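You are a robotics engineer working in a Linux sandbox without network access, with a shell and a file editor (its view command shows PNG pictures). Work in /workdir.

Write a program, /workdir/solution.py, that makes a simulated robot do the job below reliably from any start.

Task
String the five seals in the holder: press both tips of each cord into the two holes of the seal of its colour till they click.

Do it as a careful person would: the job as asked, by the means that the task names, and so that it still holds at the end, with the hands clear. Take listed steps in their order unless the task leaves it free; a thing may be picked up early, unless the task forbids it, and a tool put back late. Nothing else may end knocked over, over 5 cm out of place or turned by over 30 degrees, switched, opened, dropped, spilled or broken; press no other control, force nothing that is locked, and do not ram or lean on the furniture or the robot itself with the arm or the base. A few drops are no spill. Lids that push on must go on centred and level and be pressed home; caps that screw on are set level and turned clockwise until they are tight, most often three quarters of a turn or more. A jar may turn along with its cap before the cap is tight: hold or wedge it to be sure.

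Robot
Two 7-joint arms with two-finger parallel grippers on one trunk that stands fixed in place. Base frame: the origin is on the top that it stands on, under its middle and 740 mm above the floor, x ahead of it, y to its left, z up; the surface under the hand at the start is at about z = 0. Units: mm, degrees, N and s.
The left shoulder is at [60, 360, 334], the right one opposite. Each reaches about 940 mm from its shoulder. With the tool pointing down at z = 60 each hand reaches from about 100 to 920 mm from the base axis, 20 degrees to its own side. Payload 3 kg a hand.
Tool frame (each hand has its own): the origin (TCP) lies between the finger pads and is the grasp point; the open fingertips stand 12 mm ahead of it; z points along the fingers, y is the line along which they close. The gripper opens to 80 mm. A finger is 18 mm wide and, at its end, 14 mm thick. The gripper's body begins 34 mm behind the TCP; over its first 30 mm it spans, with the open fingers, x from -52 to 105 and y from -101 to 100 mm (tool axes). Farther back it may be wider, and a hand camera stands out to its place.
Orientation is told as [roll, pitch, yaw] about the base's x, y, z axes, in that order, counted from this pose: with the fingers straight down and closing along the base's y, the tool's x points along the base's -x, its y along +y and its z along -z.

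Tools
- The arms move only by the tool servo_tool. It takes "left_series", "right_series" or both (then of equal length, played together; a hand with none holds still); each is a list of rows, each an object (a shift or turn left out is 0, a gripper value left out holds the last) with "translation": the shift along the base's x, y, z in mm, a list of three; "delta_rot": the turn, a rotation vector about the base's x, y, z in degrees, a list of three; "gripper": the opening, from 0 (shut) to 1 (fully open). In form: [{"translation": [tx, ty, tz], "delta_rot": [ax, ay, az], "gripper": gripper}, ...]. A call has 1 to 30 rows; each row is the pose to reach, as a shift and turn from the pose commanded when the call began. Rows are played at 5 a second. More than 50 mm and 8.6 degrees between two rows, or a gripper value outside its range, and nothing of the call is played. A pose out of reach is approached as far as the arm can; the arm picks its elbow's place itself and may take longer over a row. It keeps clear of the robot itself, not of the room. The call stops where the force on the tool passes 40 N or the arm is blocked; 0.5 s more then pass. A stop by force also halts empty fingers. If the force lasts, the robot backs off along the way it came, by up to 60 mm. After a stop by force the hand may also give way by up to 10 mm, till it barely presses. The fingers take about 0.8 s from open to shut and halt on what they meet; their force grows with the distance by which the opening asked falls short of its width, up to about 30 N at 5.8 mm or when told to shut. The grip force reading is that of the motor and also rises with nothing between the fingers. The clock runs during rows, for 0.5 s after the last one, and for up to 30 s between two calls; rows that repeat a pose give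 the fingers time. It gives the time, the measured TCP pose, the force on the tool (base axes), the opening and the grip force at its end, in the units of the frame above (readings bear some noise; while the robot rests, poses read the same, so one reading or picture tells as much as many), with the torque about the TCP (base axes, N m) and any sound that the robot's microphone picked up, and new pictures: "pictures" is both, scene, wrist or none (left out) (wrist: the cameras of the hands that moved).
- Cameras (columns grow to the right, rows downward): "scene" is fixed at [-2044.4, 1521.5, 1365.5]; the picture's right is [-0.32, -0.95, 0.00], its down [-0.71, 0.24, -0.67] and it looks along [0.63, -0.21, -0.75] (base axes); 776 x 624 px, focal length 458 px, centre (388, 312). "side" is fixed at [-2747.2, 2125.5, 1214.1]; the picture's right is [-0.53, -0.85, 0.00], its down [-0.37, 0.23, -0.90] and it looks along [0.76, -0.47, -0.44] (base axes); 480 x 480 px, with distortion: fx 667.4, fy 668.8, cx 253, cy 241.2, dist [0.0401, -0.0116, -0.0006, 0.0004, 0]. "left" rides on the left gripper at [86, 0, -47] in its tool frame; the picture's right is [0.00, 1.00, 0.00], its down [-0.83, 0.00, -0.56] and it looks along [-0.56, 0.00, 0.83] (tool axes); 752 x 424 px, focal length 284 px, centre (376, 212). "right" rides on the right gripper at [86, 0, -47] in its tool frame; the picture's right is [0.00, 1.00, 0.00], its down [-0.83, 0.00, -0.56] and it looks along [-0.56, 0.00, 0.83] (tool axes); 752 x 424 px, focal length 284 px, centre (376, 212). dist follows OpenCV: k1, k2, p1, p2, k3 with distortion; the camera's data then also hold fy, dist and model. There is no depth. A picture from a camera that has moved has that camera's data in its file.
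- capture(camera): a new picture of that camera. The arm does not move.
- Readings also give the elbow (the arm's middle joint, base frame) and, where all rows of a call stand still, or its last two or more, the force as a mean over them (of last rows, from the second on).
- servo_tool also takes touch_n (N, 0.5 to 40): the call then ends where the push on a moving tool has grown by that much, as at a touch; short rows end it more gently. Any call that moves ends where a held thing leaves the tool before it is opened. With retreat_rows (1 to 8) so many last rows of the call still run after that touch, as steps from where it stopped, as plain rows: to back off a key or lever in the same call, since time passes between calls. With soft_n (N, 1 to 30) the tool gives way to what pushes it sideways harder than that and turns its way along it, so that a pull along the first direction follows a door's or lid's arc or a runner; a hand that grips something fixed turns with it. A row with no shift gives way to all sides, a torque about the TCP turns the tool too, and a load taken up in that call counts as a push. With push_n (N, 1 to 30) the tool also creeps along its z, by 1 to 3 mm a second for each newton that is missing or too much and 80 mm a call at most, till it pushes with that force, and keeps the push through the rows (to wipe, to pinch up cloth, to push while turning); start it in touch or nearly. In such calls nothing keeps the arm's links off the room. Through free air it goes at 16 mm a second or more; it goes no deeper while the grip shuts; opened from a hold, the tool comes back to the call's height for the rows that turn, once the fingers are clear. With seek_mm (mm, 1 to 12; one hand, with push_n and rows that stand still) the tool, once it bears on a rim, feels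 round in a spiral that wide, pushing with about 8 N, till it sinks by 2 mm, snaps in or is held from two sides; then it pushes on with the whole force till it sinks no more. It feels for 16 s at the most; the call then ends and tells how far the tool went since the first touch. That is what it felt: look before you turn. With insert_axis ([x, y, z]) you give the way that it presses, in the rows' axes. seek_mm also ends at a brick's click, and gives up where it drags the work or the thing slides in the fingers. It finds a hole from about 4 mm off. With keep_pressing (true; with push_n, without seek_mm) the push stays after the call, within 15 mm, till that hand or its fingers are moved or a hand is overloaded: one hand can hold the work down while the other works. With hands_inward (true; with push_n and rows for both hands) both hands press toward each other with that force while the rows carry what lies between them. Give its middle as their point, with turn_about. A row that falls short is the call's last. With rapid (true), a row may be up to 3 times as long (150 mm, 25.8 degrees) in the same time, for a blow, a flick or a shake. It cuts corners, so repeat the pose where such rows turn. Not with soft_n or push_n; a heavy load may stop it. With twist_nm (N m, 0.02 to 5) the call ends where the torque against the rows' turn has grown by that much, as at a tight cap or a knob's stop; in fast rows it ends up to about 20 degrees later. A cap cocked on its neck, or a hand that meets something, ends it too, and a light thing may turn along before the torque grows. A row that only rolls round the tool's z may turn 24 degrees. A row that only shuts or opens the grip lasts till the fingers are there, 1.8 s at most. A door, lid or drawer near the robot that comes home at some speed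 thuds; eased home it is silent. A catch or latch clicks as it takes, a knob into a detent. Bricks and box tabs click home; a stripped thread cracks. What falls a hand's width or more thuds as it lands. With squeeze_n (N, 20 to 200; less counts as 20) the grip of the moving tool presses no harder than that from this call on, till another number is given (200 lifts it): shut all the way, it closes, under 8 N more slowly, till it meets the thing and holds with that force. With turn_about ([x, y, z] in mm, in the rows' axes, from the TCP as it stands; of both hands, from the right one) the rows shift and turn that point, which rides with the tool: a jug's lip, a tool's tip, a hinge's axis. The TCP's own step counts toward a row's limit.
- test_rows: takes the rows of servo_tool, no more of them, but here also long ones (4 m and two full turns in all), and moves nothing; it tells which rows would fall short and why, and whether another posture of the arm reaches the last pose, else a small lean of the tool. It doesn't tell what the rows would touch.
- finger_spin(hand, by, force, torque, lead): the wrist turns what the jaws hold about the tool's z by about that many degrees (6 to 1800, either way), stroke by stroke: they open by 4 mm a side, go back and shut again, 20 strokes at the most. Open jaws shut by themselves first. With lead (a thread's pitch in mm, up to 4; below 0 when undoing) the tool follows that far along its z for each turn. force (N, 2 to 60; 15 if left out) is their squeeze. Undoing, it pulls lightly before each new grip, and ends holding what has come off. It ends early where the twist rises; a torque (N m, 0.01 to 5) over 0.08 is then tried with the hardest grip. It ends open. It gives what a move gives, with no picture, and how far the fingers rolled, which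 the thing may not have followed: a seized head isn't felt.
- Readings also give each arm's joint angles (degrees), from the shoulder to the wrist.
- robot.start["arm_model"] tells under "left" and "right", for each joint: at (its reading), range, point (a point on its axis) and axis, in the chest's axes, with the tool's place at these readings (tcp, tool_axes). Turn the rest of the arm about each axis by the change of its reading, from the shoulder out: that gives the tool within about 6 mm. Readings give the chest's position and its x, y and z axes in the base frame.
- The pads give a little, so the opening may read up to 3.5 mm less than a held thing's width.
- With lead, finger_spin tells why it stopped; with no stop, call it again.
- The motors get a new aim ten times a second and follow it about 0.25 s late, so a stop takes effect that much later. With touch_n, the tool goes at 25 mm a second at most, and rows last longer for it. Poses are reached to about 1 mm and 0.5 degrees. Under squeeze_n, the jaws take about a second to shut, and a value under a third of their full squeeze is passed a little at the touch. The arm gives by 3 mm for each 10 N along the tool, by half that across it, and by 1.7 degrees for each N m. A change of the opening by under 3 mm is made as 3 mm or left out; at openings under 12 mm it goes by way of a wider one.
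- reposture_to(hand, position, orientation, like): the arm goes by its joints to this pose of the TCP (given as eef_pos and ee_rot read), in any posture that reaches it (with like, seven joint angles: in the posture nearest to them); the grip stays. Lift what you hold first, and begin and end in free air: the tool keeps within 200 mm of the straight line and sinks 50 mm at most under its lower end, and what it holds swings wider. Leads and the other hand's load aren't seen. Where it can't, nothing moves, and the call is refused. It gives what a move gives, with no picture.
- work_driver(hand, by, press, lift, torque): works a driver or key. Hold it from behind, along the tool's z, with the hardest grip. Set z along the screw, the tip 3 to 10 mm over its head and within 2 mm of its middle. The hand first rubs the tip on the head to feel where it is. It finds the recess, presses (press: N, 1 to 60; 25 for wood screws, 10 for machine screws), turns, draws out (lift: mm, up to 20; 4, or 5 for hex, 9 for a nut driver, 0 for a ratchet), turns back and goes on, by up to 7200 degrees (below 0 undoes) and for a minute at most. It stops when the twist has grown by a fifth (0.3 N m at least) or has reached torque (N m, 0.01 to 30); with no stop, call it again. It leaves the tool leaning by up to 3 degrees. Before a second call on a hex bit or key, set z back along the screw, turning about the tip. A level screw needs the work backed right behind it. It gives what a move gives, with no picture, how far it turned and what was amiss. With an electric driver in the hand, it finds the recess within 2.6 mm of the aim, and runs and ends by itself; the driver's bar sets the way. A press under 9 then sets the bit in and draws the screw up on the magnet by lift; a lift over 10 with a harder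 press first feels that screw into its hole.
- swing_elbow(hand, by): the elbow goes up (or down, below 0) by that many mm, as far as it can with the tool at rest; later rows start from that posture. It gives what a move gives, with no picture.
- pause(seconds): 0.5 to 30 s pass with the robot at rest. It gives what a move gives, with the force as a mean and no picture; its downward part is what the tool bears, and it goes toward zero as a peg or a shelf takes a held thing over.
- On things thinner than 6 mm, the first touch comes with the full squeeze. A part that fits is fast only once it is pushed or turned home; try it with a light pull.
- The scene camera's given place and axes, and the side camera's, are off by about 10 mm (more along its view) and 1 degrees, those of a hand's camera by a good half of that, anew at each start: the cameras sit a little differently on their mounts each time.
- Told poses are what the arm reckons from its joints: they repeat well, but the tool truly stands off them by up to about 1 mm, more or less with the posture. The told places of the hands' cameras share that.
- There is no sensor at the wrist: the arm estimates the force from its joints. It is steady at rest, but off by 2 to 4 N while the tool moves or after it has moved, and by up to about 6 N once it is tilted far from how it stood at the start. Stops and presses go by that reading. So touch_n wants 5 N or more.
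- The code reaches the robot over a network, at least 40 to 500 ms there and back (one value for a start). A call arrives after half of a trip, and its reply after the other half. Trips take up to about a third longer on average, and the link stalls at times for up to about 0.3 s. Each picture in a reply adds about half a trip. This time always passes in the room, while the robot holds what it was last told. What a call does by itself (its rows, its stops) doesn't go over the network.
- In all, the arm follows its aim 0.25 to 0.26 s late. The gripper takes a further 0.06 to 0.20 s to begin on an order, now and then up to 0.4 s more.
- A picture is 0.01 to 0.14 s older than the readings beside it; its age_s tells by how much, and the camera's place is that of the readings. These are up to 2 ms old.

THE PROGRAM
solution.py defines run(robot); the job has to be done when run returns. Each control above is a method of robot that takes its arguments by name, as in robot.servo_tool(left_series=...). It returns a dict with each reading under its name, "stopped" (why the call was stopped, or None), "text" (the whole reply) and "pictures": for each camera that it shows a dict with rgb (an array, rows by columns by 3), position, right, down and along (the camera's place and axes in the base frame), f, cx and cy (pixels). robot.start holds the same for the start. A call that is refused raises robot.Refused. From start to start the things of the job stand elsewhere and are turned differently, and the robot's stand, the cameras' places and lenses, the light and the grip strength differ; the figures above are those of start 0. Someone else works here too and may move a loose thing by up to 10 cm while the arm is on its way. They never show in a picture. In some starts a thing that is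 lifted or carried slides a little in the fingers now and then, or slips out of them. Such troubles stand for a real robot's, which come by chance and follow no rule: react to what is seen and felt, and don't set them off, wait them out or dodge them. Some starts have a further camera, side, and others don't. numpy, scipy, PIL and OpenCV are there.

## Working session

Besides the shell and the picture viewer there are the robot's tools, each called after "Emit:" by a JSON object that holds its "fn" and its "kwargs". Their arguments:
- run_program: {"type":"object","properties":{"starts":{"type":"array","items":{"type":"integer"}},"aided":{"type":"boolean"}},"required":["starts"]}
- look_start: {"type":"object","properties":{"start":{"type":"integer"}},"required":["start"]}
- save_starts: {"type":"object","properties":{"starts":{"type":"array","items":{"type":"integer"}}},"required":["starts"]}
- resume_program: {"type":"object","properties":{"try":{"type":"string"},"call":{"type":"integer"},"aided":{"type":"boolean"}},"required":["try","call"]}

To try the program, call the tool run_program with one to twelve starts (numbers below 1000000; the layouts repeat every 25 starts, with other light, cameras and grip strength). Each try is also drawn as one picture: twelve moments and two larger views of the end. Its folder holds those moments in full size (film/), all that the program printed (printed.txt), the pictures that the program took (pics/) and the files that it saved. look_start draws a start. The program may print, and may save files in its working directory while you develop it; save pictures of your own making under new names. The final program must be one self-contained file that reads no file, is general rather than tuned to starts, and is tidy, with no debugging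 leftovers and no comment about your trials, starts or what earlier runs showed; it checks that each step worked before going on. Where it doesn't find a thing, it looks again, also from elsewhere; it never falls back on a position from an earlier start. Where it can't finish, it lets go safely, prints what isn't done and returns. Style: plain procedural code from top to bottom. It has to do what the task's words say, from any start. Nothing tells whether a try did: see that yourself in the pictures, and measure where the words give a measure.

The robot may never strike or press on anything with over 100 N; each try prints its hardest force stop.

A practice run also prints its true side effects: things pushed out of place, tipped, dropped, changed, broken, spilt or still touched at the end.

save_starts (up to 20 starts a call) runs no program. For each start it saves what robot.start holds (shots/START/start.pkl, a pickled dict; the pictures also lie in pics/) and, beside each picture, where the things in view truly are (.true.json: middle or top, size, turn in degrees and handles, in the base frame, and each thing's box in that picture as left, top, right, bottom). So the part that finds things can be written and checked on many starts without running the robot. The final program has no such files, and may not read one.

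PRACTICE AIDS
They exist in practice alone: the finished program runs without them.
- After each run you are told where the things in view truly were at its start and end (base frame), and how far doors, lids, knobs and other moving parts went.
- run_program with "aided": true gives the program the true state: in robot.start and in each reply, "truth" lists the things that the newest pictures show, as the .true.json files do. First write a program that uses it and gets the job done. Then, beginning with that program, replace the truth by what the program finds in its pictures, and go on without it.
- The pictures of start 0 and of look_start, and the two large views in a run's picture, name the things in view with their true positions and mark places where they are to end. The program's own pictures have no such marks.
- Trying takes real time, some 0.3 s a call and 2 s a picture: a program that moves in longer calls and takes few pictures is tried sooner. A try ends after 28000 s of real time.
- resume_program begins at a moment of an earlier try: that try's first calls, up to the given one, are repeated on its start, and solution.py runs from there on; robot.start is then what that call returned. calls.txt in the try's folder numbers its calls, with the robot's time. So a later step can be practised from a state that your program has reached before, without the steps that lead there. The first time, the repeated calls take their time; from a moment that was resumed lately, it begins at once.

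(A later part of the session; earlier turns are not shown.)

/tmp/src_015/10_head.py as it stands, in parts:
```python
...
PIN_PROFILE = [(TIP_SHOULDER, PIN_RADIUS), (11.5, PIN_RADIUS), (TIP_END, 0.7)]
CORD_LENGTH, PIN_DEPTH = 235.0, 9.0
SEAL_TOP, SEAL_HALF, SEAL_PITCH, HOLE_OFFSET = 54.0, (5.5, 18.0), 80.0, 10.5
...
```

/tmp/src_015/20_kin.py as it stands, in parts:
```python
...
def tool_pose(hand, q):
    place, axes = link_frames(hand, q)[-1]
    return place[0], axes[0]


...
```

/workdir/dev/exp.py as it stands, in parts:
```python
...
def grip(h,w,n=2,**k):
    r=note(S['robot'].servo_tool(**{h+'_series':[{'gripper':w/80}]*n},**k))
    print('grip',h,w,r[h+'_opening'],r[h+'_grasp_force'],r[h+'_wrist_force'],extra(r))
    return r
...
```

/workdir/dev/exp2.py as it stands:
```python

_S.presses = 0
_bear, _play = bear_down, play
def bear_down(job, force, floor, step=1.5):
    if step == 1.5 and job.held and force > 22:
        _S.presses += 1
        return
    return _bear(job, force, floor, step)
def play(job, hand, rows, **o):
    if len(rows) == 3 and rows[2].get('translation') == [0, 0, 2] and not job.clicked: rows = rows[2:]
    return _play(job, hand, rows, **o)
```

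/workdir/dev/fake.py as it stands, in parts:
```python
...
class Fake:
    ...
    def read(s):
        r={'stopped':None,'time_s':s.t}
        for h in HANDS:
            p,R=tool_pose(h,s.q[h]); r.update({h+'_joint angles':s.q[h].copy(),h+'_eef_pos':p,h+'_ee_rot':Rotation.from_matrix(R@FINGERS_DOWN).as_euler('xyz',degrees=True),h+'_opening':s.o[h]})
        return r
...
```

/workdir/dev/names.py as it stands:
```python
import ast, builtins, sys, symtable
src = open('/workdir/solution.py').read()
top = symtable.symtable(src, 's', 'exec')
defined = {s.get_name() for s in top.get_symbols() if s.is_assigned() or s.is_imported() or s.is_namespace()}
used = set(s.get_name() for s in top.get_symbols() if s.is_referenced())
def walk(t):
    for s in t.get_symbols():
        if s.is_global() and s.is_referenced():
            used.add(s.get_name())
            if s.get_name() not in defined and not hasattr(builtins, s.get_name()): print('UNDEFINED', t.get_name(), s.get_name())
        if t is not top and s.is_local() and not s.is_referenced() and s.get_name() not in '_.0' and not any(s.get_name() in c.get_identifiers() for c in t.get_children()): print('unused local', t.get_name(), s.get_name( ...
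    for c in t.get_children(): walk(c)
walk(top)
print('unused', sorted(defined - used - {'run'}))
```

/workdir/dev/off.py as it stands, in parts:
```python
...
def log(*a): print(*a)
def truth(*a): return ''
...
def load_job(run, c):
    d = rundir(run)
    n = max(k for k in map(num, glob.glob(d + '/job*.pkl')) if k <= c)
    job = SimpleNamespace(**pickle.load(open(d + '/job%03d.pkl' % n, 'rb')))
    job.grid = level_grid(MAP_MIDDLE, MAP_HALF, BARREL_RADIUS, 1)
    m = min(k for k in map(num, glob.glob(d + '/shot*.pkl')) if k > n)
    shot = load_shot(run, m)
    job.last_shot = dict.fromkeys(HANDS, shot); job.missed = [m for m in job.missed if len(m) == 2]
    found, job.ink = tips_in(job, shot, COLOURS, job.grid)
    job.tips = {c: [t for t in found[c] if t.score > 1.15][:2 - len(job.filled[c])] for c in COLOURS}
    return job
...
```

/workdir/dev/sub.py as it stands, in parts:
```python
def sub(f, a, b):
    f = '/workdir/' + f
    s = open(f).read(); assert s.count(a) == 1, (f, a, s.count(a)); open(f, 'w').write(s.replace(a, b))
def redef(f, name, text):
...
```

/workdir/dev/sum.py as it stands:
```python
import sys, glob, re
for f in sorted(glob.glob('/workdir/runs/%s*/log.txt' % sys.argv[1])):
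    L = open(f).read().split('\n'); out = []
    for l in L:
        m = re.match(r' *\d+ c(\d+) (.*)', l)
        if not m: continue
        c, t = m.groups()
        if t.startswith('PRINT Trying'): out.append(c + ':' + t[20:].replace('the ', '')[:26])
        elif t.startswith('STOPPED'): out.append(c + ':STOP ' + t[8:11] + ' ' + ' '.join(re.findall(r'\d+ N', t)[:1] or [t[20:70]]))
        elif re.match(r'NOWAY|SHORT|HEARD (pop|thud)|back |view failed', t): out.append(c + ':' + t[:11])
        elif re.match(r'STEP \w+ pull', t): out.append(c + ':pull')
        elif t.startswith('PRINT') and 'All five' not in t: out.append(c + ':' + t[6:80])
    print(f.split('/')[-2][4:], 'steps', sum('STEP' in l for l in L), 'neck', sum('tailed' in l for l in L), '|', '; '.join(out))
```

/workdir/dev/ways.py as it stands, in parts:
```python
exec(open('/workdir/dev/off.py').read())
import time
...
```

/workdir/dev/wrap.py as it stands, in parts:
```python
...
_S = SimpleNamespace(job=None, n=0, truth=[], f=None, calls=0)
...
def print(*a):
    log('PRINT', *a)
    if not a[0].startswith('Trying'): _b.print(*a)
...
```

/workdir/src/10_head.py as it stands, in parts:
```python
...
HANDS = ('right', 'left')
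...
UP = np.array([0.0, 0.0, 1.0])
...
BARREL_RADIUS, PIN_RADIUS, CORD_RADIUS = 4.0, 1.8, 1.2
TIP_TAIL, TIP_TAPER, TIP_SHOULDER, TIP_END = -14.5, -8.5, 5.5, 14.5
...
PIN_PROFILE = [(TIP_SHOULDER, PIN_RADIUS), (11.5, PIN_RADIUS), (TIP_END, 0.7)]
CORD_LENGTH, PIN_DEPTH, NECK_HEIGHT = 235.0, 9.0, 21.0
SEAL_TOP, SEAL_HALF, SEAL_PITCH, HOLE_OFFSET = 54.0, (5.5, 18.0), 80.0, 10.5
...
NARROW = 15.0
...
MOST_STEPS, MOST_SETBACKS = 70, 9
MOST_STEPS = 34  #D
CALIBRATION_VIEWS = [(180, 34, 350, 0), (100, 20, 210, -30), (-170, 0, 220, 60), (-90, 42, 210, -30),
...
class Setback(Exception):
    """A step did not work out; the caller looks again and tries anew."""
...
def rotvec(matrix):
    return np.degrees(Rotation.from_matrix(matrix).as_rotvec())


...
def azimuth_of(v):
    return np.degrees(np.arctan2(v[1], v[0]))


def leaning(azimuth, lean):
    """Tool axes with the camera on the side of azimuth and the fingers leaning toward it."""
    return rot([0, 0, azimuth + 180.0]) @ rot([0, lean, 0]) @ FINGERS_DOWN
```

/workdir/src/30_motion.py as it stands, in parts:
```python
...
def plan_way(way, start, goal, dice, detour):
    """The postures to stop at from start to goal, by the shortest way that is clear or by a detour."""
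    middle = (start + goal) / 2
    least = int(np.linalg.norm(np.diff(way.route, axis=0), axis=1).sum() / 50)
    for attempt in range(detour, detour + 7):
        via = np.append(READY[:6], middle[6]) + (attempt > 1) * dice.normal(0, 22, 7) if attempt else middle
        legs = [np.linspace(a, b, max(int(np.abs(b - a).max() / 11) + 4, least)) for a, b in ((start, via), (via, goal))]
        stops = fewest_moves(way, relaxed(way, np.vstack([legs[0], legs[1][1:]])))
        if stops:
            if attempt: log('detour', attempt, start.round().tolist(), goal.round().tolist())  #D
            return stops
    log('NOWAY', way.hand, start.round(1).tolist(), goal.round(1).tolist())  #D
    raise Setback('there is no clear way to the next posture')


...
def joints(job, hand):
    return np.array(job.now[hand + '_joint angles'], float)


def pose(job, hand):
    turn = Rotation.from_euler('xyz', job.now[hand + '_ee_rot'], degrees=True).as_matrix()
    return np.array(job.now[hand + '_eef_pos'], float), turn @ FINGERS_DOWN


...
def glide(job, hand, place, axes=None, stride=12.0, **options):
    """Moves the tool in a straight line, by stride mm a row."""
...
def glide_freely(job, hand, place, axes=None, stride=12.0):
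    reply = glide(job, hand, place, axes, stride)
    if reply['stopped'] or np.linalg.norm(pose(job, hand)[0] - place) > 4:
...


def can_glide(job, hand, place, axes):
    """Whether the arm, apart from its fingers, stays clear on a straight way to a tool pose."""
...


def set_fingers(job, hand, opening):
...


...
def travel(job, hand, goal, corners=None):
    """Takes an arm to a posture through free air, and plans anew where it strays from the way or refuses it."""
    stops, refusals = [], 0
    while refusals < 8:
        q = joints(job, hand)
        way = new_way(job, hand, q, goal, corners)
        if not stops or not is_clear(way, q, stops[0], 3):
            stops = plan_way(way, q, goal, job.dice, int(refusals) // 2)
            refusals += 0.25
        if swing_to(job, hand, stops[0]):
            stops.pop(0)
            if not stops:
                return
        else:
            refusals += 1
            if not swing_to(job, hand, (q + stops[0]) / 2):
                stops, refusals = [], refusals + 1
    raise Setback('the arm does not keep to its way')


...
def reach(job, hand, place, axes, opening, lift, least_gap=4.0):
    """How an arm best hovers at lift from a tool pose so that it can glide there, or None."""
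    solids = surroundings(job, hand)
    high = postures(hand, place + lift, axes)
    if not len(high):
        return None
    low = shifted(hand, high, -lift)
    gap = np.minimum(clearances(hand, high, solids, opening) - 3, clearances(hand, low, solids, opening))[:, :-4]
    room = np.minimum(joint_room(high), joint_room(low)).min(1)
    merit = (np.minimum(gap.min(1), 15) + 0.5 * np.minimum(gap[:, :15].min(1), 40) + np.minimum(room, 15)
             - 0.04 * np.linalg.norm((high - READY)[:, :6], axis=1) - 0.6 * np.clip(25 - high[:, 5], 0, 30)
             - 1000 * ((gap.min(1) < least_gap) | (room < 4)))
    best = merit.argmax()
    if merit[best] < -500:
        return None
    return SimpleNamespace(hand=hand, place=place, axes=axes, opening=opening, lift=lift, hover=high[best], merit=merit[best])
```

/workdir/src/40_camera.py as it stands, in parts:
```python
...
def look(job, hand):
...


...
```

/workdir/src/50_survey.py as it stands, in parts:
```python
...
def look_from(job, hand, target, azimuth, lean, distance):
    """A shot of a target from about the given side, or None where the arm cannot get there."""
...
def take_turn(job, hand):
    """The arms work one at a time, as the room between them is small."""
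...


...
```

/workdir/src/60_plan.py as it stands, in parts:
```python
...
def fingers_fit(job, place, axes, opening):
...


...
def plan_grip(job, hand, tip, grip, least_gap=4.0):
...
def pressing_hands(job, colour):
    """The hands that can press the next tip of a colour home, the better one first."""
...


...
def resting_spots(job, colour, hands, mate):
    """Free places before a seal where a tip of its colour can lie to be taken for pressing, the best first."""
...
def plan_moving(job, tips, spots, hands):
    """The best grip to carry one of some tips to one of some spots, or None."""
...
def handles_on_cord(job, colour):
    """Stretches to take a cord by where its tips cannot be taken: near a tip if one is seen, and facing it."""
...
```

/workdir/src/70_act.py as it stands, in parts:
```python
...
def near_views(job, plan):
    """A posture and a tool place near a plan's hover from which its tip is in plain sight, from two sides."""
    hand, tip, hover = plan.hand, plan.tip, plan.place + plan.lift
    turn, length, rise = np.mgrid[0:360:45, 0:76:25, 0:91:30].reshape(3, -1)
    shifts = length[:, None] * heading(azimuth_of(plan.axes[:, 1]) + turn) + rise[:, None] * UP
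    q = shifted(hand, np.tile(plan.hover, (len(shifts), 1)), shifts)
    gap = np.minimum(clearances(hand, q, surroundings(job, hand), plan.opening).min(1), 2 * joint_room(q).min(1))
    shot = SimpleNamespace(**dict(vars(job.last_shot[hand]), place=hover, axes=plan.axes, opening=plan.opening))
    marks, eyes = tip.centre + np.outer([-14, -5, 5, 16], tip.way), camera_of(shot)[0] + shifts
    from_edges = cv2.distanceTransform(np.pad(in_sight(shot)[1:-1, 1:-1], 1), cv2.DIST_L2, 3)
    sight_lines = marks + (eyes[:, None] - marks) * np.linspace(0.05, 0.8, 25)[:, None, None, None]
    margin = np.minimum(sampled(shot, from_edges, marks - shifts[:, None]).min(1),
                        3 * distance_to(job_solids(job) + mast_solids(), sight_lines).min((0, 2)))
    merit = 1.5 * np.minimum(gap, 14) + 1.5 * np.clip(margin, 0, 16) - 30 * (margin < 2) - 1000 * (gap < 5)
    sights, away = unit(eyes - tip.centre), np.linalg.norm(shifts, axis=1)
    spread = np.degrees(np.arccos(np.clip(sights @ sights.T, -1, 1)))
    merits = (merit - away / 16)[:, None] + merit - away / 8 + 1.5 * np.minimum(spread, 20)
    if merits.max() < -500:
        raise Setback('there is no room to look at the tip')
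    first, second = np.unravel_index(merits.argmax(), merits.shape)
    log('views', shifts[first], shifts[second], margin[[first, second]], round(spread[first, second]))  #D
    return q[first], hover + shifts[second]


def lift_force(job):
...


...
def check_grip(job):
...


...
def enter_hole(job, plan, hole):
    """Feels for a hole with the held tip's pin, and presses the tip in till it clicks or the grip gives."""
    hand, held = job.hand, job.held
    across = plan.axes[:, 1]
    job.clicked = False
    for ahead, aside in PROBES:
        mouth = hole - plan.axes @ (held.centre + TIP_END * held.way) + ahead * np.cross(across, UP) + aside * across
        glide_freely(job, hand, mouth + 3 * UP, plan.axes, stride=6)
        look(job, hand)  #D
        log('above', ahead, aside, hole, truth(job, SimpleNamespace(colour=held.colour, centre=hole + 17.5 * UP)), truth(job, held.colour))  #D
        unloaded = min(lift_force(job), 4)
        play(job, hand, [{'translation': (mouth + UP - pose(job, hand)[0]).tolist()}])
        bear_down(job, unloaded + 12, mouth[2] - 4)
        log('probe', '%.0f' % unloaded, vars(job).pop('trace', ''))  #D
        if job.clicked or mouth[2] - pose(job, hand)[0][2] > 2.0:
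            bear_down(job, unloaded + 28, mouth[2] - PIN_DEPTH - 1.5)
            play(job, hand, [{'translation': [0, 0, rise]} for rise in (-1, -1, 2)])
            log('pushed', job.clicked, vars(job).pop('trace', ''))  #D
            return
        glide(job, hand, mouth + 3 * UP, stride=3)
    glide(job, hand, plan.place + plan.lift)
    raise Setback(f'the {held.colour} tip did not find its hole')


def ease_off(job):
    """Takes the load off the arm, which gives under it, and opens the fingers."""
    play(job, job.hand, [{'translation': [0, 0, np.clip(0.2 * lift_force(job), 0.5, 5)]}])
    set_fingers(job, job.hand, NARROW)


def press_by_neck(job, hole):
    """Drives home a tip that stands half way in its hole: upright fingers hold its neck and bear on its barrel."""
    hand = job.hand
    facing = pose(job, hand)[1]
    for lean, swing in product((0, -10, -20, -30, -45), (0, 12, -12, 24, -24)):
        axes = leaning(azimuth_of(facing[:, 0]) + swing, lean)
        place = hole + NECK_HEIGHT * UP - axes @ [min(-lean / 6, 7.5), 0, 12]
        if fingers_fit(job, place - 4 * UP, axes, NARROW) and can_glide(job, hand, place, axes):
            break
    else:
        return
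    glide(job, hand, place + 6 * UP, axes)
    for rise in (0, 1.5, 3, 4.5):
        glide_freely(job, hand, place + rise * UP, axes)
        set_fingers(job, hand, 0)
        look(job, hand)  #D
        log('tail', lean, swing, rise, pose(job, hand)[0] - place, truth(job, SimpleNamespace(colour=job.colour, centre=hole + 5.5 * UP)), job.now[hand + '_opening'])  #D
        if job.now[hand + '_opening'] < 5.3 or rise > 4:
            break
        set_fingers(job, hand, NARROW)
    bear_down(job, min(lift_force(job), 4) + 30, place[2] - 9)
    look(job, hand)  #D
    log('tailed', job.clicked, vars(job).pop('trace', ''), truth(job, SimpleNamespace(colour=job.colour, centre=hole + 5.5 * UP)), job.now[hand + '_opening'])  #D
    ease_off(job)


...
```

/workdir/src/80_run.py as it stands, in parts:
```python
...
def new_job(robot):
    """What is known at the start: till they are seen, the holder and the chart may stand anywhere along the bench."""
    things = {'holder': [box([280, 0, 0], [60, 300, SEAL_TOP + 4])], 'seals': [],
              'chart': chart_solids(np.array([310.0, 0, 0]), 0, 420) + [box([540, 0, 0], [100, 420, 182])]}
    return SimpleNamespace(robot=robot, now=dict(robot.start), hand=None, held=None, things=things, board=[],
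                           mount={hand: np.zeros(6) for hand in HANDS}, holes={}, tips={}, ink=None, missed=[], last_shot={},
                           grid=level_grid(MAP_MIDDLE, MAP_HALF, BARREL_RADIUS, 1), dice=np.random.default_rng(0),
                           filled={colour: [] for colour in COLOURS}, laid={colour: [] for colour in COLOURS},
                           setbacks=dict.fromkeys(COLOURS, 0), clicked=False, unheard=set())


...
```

View /tmp/v.png

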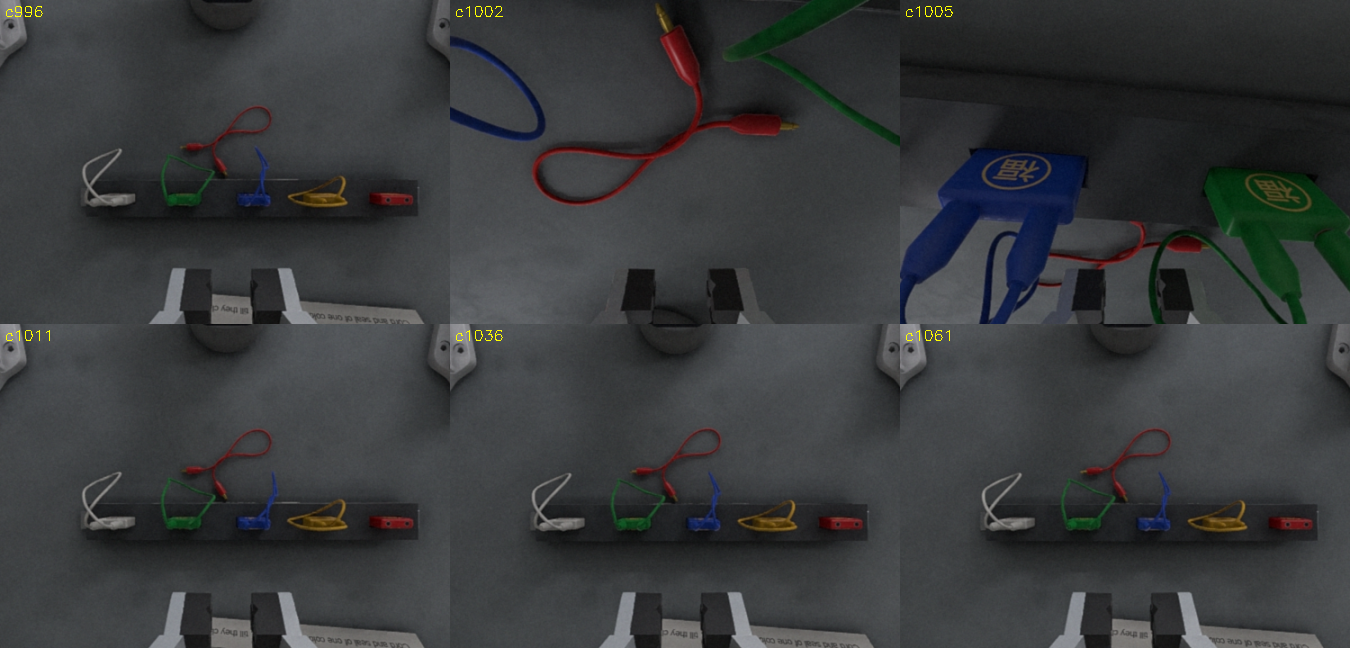

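```bash
cd /workdir && cat > /tmp/e.py <<'E'
exec(open('/workdir/dev/sub.py').read())
H, M, C, T, S, P, A, R = ['src/%s.py' % n for n in ('10_head', '30_motion', '40_camera', '45_tips', '50_survey', '60_plan', '70_act', '80_run')]
sub(H, 'CORD_LENGTH, PIN_DEPTH, NECK_HEIGHT = 235.0, 9.0, 21.0', 'CORD_LENGTH, PIN_DEPTH = 235.0, 9.0')
sub(M, '''        else:
            refusals += 1
            if not swing_to''', '''        elif np.abs(goal - q).max() < 15 and can_glide(job, hand, *tool_pose(hand, goal)):
            return glide_freely(job, hand, *tool_pose(hand, goal))
        else:
            refusals += 1
            if not swing_to''')
sub(M, '''    raise Setback('the arm does not keep to its way')''', '''    job.barred[hand].append(goal)
    raise Setback('the arm finds no way to its next posture')''')
sub(M, '''    log('NOWAY', way.hand, start.round(1).tolist(), goal.round(1).tolist())  #D
    raise Setback('there is no clear way to the next posture')''', '''    log('NOWAY', way.hand, start.round(1).tolist(), goal.round(1).tolist())  #D
    return None''')
sub(M, 'that is clear or by a detour."""', 'that is clear or by a detour, or None."""')
sub(M, '''            refusals += 0.25
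''', '''            refusals += 0.25
        if not stops:
            break
''')
sub(M, '''0.6 * np.clip(25 - high[:, 5], 0, 30)
             - 1000 * ((gap.min(1) < least_gap) | (room < 4)))
''', '''0.6 * np.clip(25 - high[:, 5], 0, 30)
             - 6 * (np.abs(high[:, 5]) < 9) - 0.2 * np.maximum(10 - high[:, 0], 0)
             - 1000 * ((gap.min(1) < least_gap) | (room < 4)))
    for barred in job.barred[hand]:
        merit -= 30 * (np.abs(high - barred).max(1) < 18)
''')
sub(R, 'missed=[], last_shot={},', 'missed=[], last_shot={},\n                           barred={hand: [] for hand in HANDS},')
sub(A, "- 30 * (margin < 2) - 1000 * (gap < 5)", "- 1000 * ((gap < 5) | (margin < 2))")
sub(A, "+ 1.5 * np.minimum(spread, 20)\n", "+ 1.5 * np.minimum(spread, 20) - 1000 * (spread < 12)\n")
redef(A, 'bear_down', '''
def bear_down(job, force, floor, step=1.5):
    """Lowers the tool step by step till it meets a force or a height, or till a click is heard.

    The arm also gives sideways under a load; each step makes up for that, as a tip that leans would jam."""
    start = pose(job, job.hand)[0]
    for _ in range(25):
        place = pose(job, job.hand)[0]
        if job.clicked or lift_force(job) > force or place[2] < floor:
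            break
        reply = play(job, job.hand, [{'translation': [*np.clip(start - place, -0.9, 0.9)[:2], -step]}])
        job.trace = getattr(job, 'trace', '') + ' %.1f:%.0f' % (pose(job, job.hand)[0][2] - floor, lift_force(job))  #D
        job.drift = 'd%s f%s' % ((pose(job, job.hand)[0] - start)[:2], np.round(job.now[job.hand + '_wrist_force'][:2]))  #D
        if reply['stopped']:
            break
''')
sub(A, "log('pushed', job.clicked,", "log('pushed', job.clicked, job.drift,")
redef(A, 'pick_up', '''
def measure(job, step):
    """Where the thing to be taken lies exactly: seen with the hand held as for the grip, or else from other sides."""
    hand, tip = step.pick.hand, step.pick.tip
    locate = locate_stretch if step.bare else locate_tip
    try:
        first, second = near_views(job, step.pick)
        travel(job, hand, first)
        shots = [look(job, hand)]
        glide_freely(job, hand, second, step.pick.axes)
        return locate(job, shots + [look(job, hand)], tip)
    except Setback:
        log('other views')  #D
        outward = azimuth_of((tip.centre - job.holder) @ job.back * job.back)
        shots = (look_from(job, hand, tip.centre, outward + turn, 0, 200) for turn in (35, -35, 90, -90))
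        shots = list(islice(filter(None, shots), 2))
        if len(shots) < 2:
            raise
        return locate(job, shots, tip)


def pick_up(job, step):
    """Measures a tip from near by, grips it and lifts it."""
    plan = step.pick
    hand = plan.hand
    take_turn(job, hand)
    if abs(job.now[hand + '_opening'] - plan.opening) > 3:
        set_fingers(job, hand, plan.opening)
    tip = measure(job, step)
    plan.tip.centre, plan.tip.way = tip.centre, tip.way
    plan = plan_grip(job, hand, tip, plan.grip, 2) or (step.spots and plan_moving(job, [tip], step.spots, [hand]))
    if not plan:
        raise Setback(f'the {tip.colour} tip cannot be taken as it lies')
    if abs(job.now[hand + '_opening'] - plan.opening) > 3:
        set_fingers(job, hand, plan.opening)
    turn = np.linalg.norm(rotvec(plan.axes @ pose(job, hand)[1].T))
    if turn < 15 and np.abs(plan.hover - joints(job, hand)).max() < 45 and can_glide(job, hand, plan.place + plan.lift, plan.axes):
        glide_freely(job, hand, plan.place + plan.lift, plan.axes)
    else:
        travel(job, hand, plan.hover)
    shut_on(job, plan, step.bare)
    glide_freely(job, hand, plan.place + plan.lift)
    check_grip(job)
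''')
redef(A, 'ease_off', '')
redef(A, 'press_by_neck', '''
def press_tail(job, hole):
    """Drives home a tip that stands half way in its hole: the fingers, upright and shut round the cord, bear on it."""
    hand = job.hand
    facing = pose(job, hand)[1]
    for lean, swing in product((0, -10, -20, -30, -45), (0, 12, -12, 24, -24)):
        axes = leaning(azimuth_of(facing[:, 0]) + swing, lean)
        home = hole + (TIP_SHOULDER - TIP_TAIL) * UP - axes @ [min(-lean / 6, 7.5), 0, 12]
        if fingers_fit(job, home, axes, NARROW) and can_glide(job, hand, home + 5 * UP, axes):
            break
    else:
        return
    glide(job, hand, home + 10 * UP, axes)
    glide_freely(job, hand, home + 8.5 * UP, axes)
    set_fingers(job, hand, 2 * CORD_RADIUS + 1.4)
    unloaded = min(lift_force(job), 4)
    bear_down(job, unloaded + 5, home[2] - 4)
    play(job, hand, [{'translation': [0, 0, 2]}])
    set_fingers(job, hand, 0)
    look(job, hand)  #D
    log('tail', lean, swing, pose(job, hand)[0] - home, vars(job).pop('trace', ''), truth(job, SimpleNamespace(colour=job.colour, centre=hole + 5.5 * UP)), job.now[hand + '_opening'])  #D
    bear_down(job, unloaded + 30, home[2] - 4)
    look(job, hand)  #D
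    log('tailed', job.clicked, job.drift, vars(job).pop('trace', ''), truth(job, SimpleNamespace(colour=job.colour, centre=hole + 5.5 * UP)), job.now[hand + '_opening'])  #D
    play(job, hand, [{'translation': [0, 0, np.clip(0.2 * lift_force(job), 0.5, 5)]}])
    set_fingers(job, hand, NARROW)
''')
sub(A, 'press_by_neck(job, hole)', 'press_tail(job, hole)')
sub('dev/off.py', "job.last_shot = dict", "job.barred = {h: [] for h in HANDS}; job.last_shot = dict")
sub('dev/sum.py', "back |view failed", "back |view failed|other views")
E
python3 /tmp/e.py; cat > dev/exp3.py <<'E'

_plan_step, _shut_on, _bear2, _all = plan_step, shut_on, bear_down, CARRY_GRIPS
_S.pulls = [(0, 3), (0, 10), (20, 10), (40, 3)]
def choose_step(job, colours, current, _c=choose_step):
    global CARRY_GRIPS
    CARRY_GRIPS = _all
    if not _S.pulls: return _c(job, colours, current)
    lean, _S.force = _S.pulls.pop(0)
    CARRY_GRIPS = [g for g in _all if g.lean == lean and g.skew == 0]
    steps = []
    for colour in colours:
        spots = list(islice(resting_spots(job, colour, pressing_hands(job, colour), None), 14))
        plan = plan_moving(job, handles_on_cord(job, colour), spots, HANDS)
        if plan: steps.append(SimpleNamespace(pick=plan, spots=spots, bare=True, whole=True, draped=False, trouble=plan.cost))
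    return min(steps, key=lambda s: s.trouble)
def shut_on(job, plan, bare):
    global bear_down
    if bare: bear_down = lambda job, force, floor, step: _bear2(job, force - 3 + _S.force, floor, step)
    try: _shut_on(job, plan, bare)
    finally: bear_down = _bear2
    if bare:
        look(job, job.hand); glide(job, job.hand, plan.place + 30 * UP); look(job, job.hand)
        log('pinched', plan.grip.lean, _S.force, job.now[job.hand + '_opening'], job.now[job.hand + '_grasp_force'], [t['centre'] for t in _S.truth if t['name'] == plan.tip.colour + ' cord'])
E
sed -i 's/MOST_STEPS = 34  #D/MOST_STEPS = 44  #D/' src/10_head.py; dev/build.sh dev/exp2.py dev/exp3.py; python3 dev/names.py | grep -v 'unused local'; cat > dev/tails.py <<'E'
import glob,re,sys
for f in sorted(glob.glob('/workdir/runs/%s*/log.txt' % sys.argv[1])):
    out=[]
    for l in open(f):
        if ' tail ' in l: op = l.split()[-1]; lean=l.split()[3]
        if ' tailed ' in l:
            tr=re.findall(r'(-?[\d.]+):(-?\d+)', l); z=re.search(r'T-me \[(.*?)\]', l)
            out.append('%s%s%s %dN t%s' % ('' if lean=='0' else 'L'+lean, 'ok' if 'True' in l else 'NO@' + l.split()[1], '' if op == '0.0' else '(%s)' % op, max([int(b) for a,b in tr] or [0]), (re.findall(r'tilt (\d+)', l) or '?')[0]))
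    print(f[-11:-8], '|'.join(out))
E
```

```text
1689 solution.py
unused ['_plan_step', '_time']
```

Emit:
{"fn": "run_program", "kwargs": {"starts": [123,121,102,108,110], "aided": true}}

```text
start 123: the program ran to its end; ended at 2029 s after 1233 calls; force stops 1, the hardest at 41 N; side effects: none; picture: runs/017_start123/film.png
truly, at the start (base frame, mm): seal chart middle [452.0, 47.0, 89.0], turned -116.0 degrees; box of seals middle [516.0, 650.0, 50.0], turned -85.0 degrees; green seal middle [271.0, 0.0, 31.0], turned -90.0 degrees; blue seal middle [271.0, 80.0, 31.0], turned -90.0 degrees; white seal middle [271.0, -80.0, 31.0], turned -90.0 degrees; gold seal middle [271.0, 160.0, 31.0], turned -90.0 degrees; red seal middle [271.0, 240.0, 31.0], turned -90.0 degrees
truly, at the end (base frame, mm): red cord middle [245.0, 264.0, 64.0]; red cord tip middle [270.0, 250.0, 60.0], turned 111.0 degrees; red cord tip middle [271.0, 229.0, 61.0], turned -163.0 degrees; gold cord middle [238.0, 170.0, 60.0]; gold cord tip middle [271.0, 150.0, 61.0], turned -110.0 degrees; blue cord middle [288.0, 52.0, 61.0]; blue cord tip middle [271.0, 69.0, 61.0], turned 17.0 degrees; green cord middle [239.0, -3.0, 60.0]; green cord tip middle [271.0, 10.0, 60.0], turned -28.0 degrees; green cord tip middle [271.0, -11.0, 60.0], turned -4.0 degrees; white cord middle [247.0, -92.0, 59.0]; white cord tip middle [271.0, -91.0, 60.0], turned -169.0 degrees; white cord tip middle [271.0, -70.0, 60.0], turned -124.0 degrees; white cord cone middle [506.0, -540.0, 84.0], turned -90.0 degrees; green cord cone middle [556.0, -420.0, 84.0], turned -90.0 degrees; box of seals middle [516.0, 650.0, 50.0], turned -85.0 degrees
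All five seals are strung.

start 121: the program ran to its end; ended at 1540 s after 1105 calls; force stops 0; side effects: none; picture: runs/017_start121/film.png
truly, at the start (base frame, mm): red cord middle [282.0, 30.0, 26.0]; gold cord middle [31.0, 85.0, 2.0]; gold cord tip middle [90.0, 67.0, 4.0], turned -75.0 degrees; blue cord middle [132.0, -88.0, 2.0]; blue cord tip middle [196.0, -56.0, 4.0], turned -80.0 degrees; green cord middle [132.0, 122.0, 2.0]; white cord middle [113.0, 56.0, 2.0]; seal chart middle [497.0, 166.0, 89.0], turned -80.0 degrees; box of seals middle [516.0, 600.0, 50.0], turned -85.0 degrees; red seal middle [271.0, 190.0, 31.0], turned -90.0 degrees; green seal middle [271.0, -50.0, 31.0], turned -90.0 degrees; white seal middle [271.0, -130.0, 31.0], turned -90.0 degrees; blue seal middle [271.0, 30.0, 31.0], turned -90.0 degrees; gold seal middle [271.0, 110.0, 31.0], turned -90.0 degrees
truly, at the end (base frame, mm): red cord middle [252.0, 216.0, 63.0]; red cord tip middle [271.0, 179.0, 61.0], turned 28.0 degrees; red cord tip middle [271.0, 200.0, 61.0], turned -18.0 degrees; gold cord middle [262.0, 127.0, 66.0]; gold cord tip middle [271.0, 99.0, 60.0], turned 33.0 degrees; gold cord tip middle [271.0, 120.0, 60.0], turned -29.0 degrees; blue cord middle [239.0, 43.0, 64.0]; blue cord tip middle [271.0, 41.0, 60.0], turned -28.0 degrees; blue cord tip middle [271.0, 20.0, 60.0], turned 63.0 degrees; green cord middle [264.0, -67.0, 66.0]; green cord tip middle [271.0, -39.0, 59.0], turned -119.0 degrees; green cord tip middle [271.0, -60.0, 60.0], turned -162.0 degrees; white cord middle [243.0, -124.0, 54.0]; white cord tip middle [271.0, -140.0, 60.0], turned -119.0 degrees; white cord tip middle [271.0,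 -119.0, 60.0], turned -162.0 degrees; green cord cone middle [556.0, -470.0, 84.0], turned -90.0 degrees
All five seals are strung.

start 102: the program ran to its end; ended at 1546 s after 1150 calls; force stops 1, the hardest at 44 N; side effects: none; picture: runs/017_start102/film.png
truly, at the start (base frame, mm): green cord cone middle [556.0, -570.0, 84.0], turned -90.0 degrees; seal chart middle [453.0, 5.0, 89.0], turned -67.0 degrees; white cord cone middle [506.0, -690.0, 84.0], turned -90.0 degrees; gold seal middle [271.0, 10.0, 31.0], turned -90.0 degrees; red seal middle [271.0, 90.0, 31.0], turned -90.0 degrees; blue seal middle [271.0, -70.0, 31.0], turned -90.0 degrees; green seal middle [271.0, -150.0, 31.0], turned -90.0 degrees
truly, at the end (base frame, mm): red cord middle [276.0, 69.0, 56.0]; red cord tip middle [271.0, 101.0, 60.0], turned 124.0 degrees; gold cord middle [285.0, 40.0, 71.0]; gold cord tip middle [271.0, 20.0, 61.0], turned 23.0 degrees; gold cord tip middle [271.0, -1.0, 60.0], turned 68.0 degrees; blue cord middle [235.0, -69.0, 69.0]; blue cord tip middle [271.0, -81.0, 63.0], turned -78.0 degrees; blue cord tip middle [271.0, -60.0, 60.0], turned 14.0 degrees; green cord middle [252.0, -181.0, 73.0]; green cord tip middle [271.0, -160.0, 60.0], turned -28.0 degrees; green cord tip middle [271.0, -139.0, 60.0], turned -73.0 degrees; white cord middle [252.0, -260.0, 60.0]; white cord tip middle [271.0, -240.0, 61.0], turned 17.0 degrees; white cord tip middle [271.0, -220.0, 61.0], turned 114.0 degrees; green cord cone middle [556.0, -570.0, 84.0], turned -90.0 degrees; box of seals middle [516.0, 500.0, 50.0], turned -85.0 degrees
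All five seals are strung.

start 108: the program ran to its end; ended at 1634 s after 1048 calls; force stops 1, the hardest at 40 N; side effects: none; picture: runs/017_start108/film.png
truly, at the start (base frame, mm): seal chart middle [408.0, 84.0, 89.0], turned -93.0 degrees; green seal middle [271.0, -50.0, 31.0], turned -90.0 degrees; white seal middle [271.0, -130.0, 31.0], turned -90.0 degrees; red seal middle [271.0, 190.0, 31.0], turned -90.0 degrees; blue seal middle [271.0, 30.0, 31.0], turned -90.0 degrees; gold seal middle [271.0, 110.0, 31.0], turned -90.0 degrees; box of seals middle [516.0, 600.0, 50.0], turned -85.0 degrees
truly, at the end (base frame, mm): red cord middle [245.0, 195.0, 56.0]; red cord tip middle [272.0, 200.0, 64.0], turned -101.0 degrees; red cord tip middle [272.0, 180.0, 64.0], turned 160.0 degrees; gold cord middle [288.0, 85.0, 63.0]; gold cord tip middle [271.0, 99.0, 60.0], turned 153.0 degrees; gold cord tip middle [271.0, 120.0, 60.0], turned 124.0 degrees; blue cord middle [249.0, 52.0, 64.0]; blue cord tip middle [271.0, 20.0, 60.0], turned -60.0 degrees; blue cord tip middle [271.0, 41.0, 60.0], turned -56.0 degrees; green cord middle [310.0, -30.0, 21.0]; green cord tip middle [255.0, -5.0, 36.0], turned -83.0 degrees; green cord tip middle [315.0, 16.0, 4.0], turned 29.0 degrees; white cord middle [241.0, -126.0, 55.0]; white cord tip middle [271.0, -140.0, 60.0], turned -17.0 degrees; white cord tip middle [271.0, -119.0, 60.0], turned 19.0 degrees; green cord cone middle [556.0, -470.0, 84.0], turned -90.0 degrees
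Giving up: no loose tip can be taken.
Not strung: green (2 of 2 tips)

start 110: the program ran to its end; ended at 1802 s after 1140 calls; force stops 0; side effects: none; picture: runs/017_start110/film.png
truly, at the start (base frame, mm): seal chart middle [459.0, -83.0, 89.0], turned -66.0 degrees; box of seals middle [516.0, 600.0, 50.0], turned -85.0 degrees; white seal middle [271.0, -130.0, 31.0], turned -90.0 degrees; green seal middle [271.0, -50.0, 31.0], turned -90.0 degrees; blue seal middle [271.0, 30.0, 31.0], turned -90.0 degrees; gold seal middle [271.0, 110.0, 31.0], turned -90.0 degrees
truly, at the end (base frame, mm): red cord middle [259.0, 195.0, 56.0]; red cord tip middle [271.0, 200.0, 61.0], turned -121.0 degrees; red cord tip middle [271.0, 180.0, 60.0], turned 105.0 degrees; gold cord middle [238.0, 111.0, 62.0]; gold cord tip middle [271.0, 120.0, 60.0], turned -77.0 degrees; gold cord tip middle [271.0, 99.0, 60.0], turned -11.0 degrees; blue cord middle [271.0, 33.0, 65.0]; blue cord tip middle [271.0, 41.0, 61.0], turned -95.0 degrees; blue cord tip middle [271.0, 20.0, 60.0], turned 161.0 degrees; green cord middle [248.0, -33.0, 53.0]; green cord tip middle [271.0, -61.0, 60.0], turned 146.0 degrees; green cord tip middle [270.0, -40.0, 60.0], turned -139.0 degrees; white cord middle [252.0, -101.0, 61.0]; white cord tip middle [271.0, -140.0, 60.0], turned -153.0 degrees; white cord tip middle [271.0, -119.0, 61.0], turned 117.0 degrees; green cord cone middle [556.0, -470.0, 84.0], turned -90.0 degrees
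All five seals are strung.
```

```bash
cd /workdir && ls && ls src dev && wc -l src/*.py && python3 dev/sum.py 017 | head -80
```

```text
__pycache__
dev
pics
runs
shots
solution.py
src
start0
dev:
base.py
build.sh
col.py
data.py
drag.py
ds.py
exp.py
exp2.py
exp3.py
fake.py
kin.py
layouts.pkl
lg.sh
mont.py
mounts_cam.pkl
mounts_eef.pkl
names.py
off.py
pic.py
probe.py
starts.pkl
sub.py
sum.py
tails.py
ways.py
wrap.py

src:
10_head.py
20_kin.py
30_motion.py
40_camera.py
45_tips.py
50_survey.py
60_plan.py
70_act.py
80_run.py
   94 src/10_head.py
  200 src/20_kin.py
  214 src/30_motion.py
  133 src/40_camera.py
  197 src/45_tips.py
  188 src/50_survey.py
  223 src/60_plan.py
  277 src/70_act.py
   80 src/80_run.py
 1606 total
start102 steps 27 neck 10 | 35:pull; 68:pull; 83:STOP ser 44 N; 101:pull; 135:pull; 579:back 0 45
start108 steps 27 neck 6 | 32:pull; 66:pull; 83:STOP ser 40 N; 102:pull; 136:pull; 657:SHORT row 2; 658:SHORT row 1; 658:hand fell short of its aim; 702:SHORT row 2; 703:SHORT row 1; 703:hand fell short of its aim; 1032:back 40 35; 1044:Giving up: no loose tip can be taken.; 1045:Not strung: green (2 of 2 tips)
start110 steps 27 neck 10 | 32:pull; 64:pull; 102:pull; 136:pull; 767:SHORT row 8; 968:NOWAY right; 968:arm finds no way to its ne; 1131:back 0 45
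start121 steps 26 neck 10 | 33:pull; 67:pull; 104:pull; 110:other views; 119:gold cord does not lie whe; 125:pull
start123 steps 30 neck 10 | 33:pull; 66:pull; 93:HEARD thud; 103:pull; 117:STOP ser 41 N; 134:pull; 144:something lies under finge; 391:NOWAY right; 391:arm finds no way to its ne; 745:blue tip sits badly in fin; 785:blue tip sits badly in fin; 861:back 40 62; 1189:SHORT row 1
```

```bash
cd /workdir && python3 dev/tails.py 017 | head -80; ls -d */ | head -30
```

```text
102 L-20ok 9N t3|L-20ok 14N t5|NO@c510(0.8) 31N t7|ok 11N t3|L-10ok 18N t1|L-10ok 15N t3|ok 11N t5|ok 18N t3|ok 11N t3|ok(0.8) 15N t2
108 ok 13N t4|ok(0.8) 19N t1|ok 14N t0|ok 9N t3|ok(0.8) 19N t4|L-20ok(0.3) 12N t1
110 ok 16N t2|L-20ok 8N t4|ok(0.5) 13N t2|ok(1.3) 14N t1|ok(0.8) 17N t0|ok 16N t3|ok 10N t2|ok(0.8) 12N t4|ok(0.5) 15N t1|ok(0.5) 8N t1
121 L-10ok 21N t2|ok(0.9) 13N t2|ok 20N t4|ok(0.9) 19N t2|ok(0.9) 12N t3|ok 15N t0|ok 13N t1|ok 16N t3|ok 15N t1|ok(0.9) 11N t1
123 ok 11N t1|ok 16N t1|ok 17N t1|ok 17N t1|ok(0.4) 19N t1|L-20ok 20N t0|ok 14N t1|ok 16N t1|ok 14N t2|ok(0.4) 18N t3
__pycache__/
dev/
pics/
runs/
shots/
src/
start0/
```

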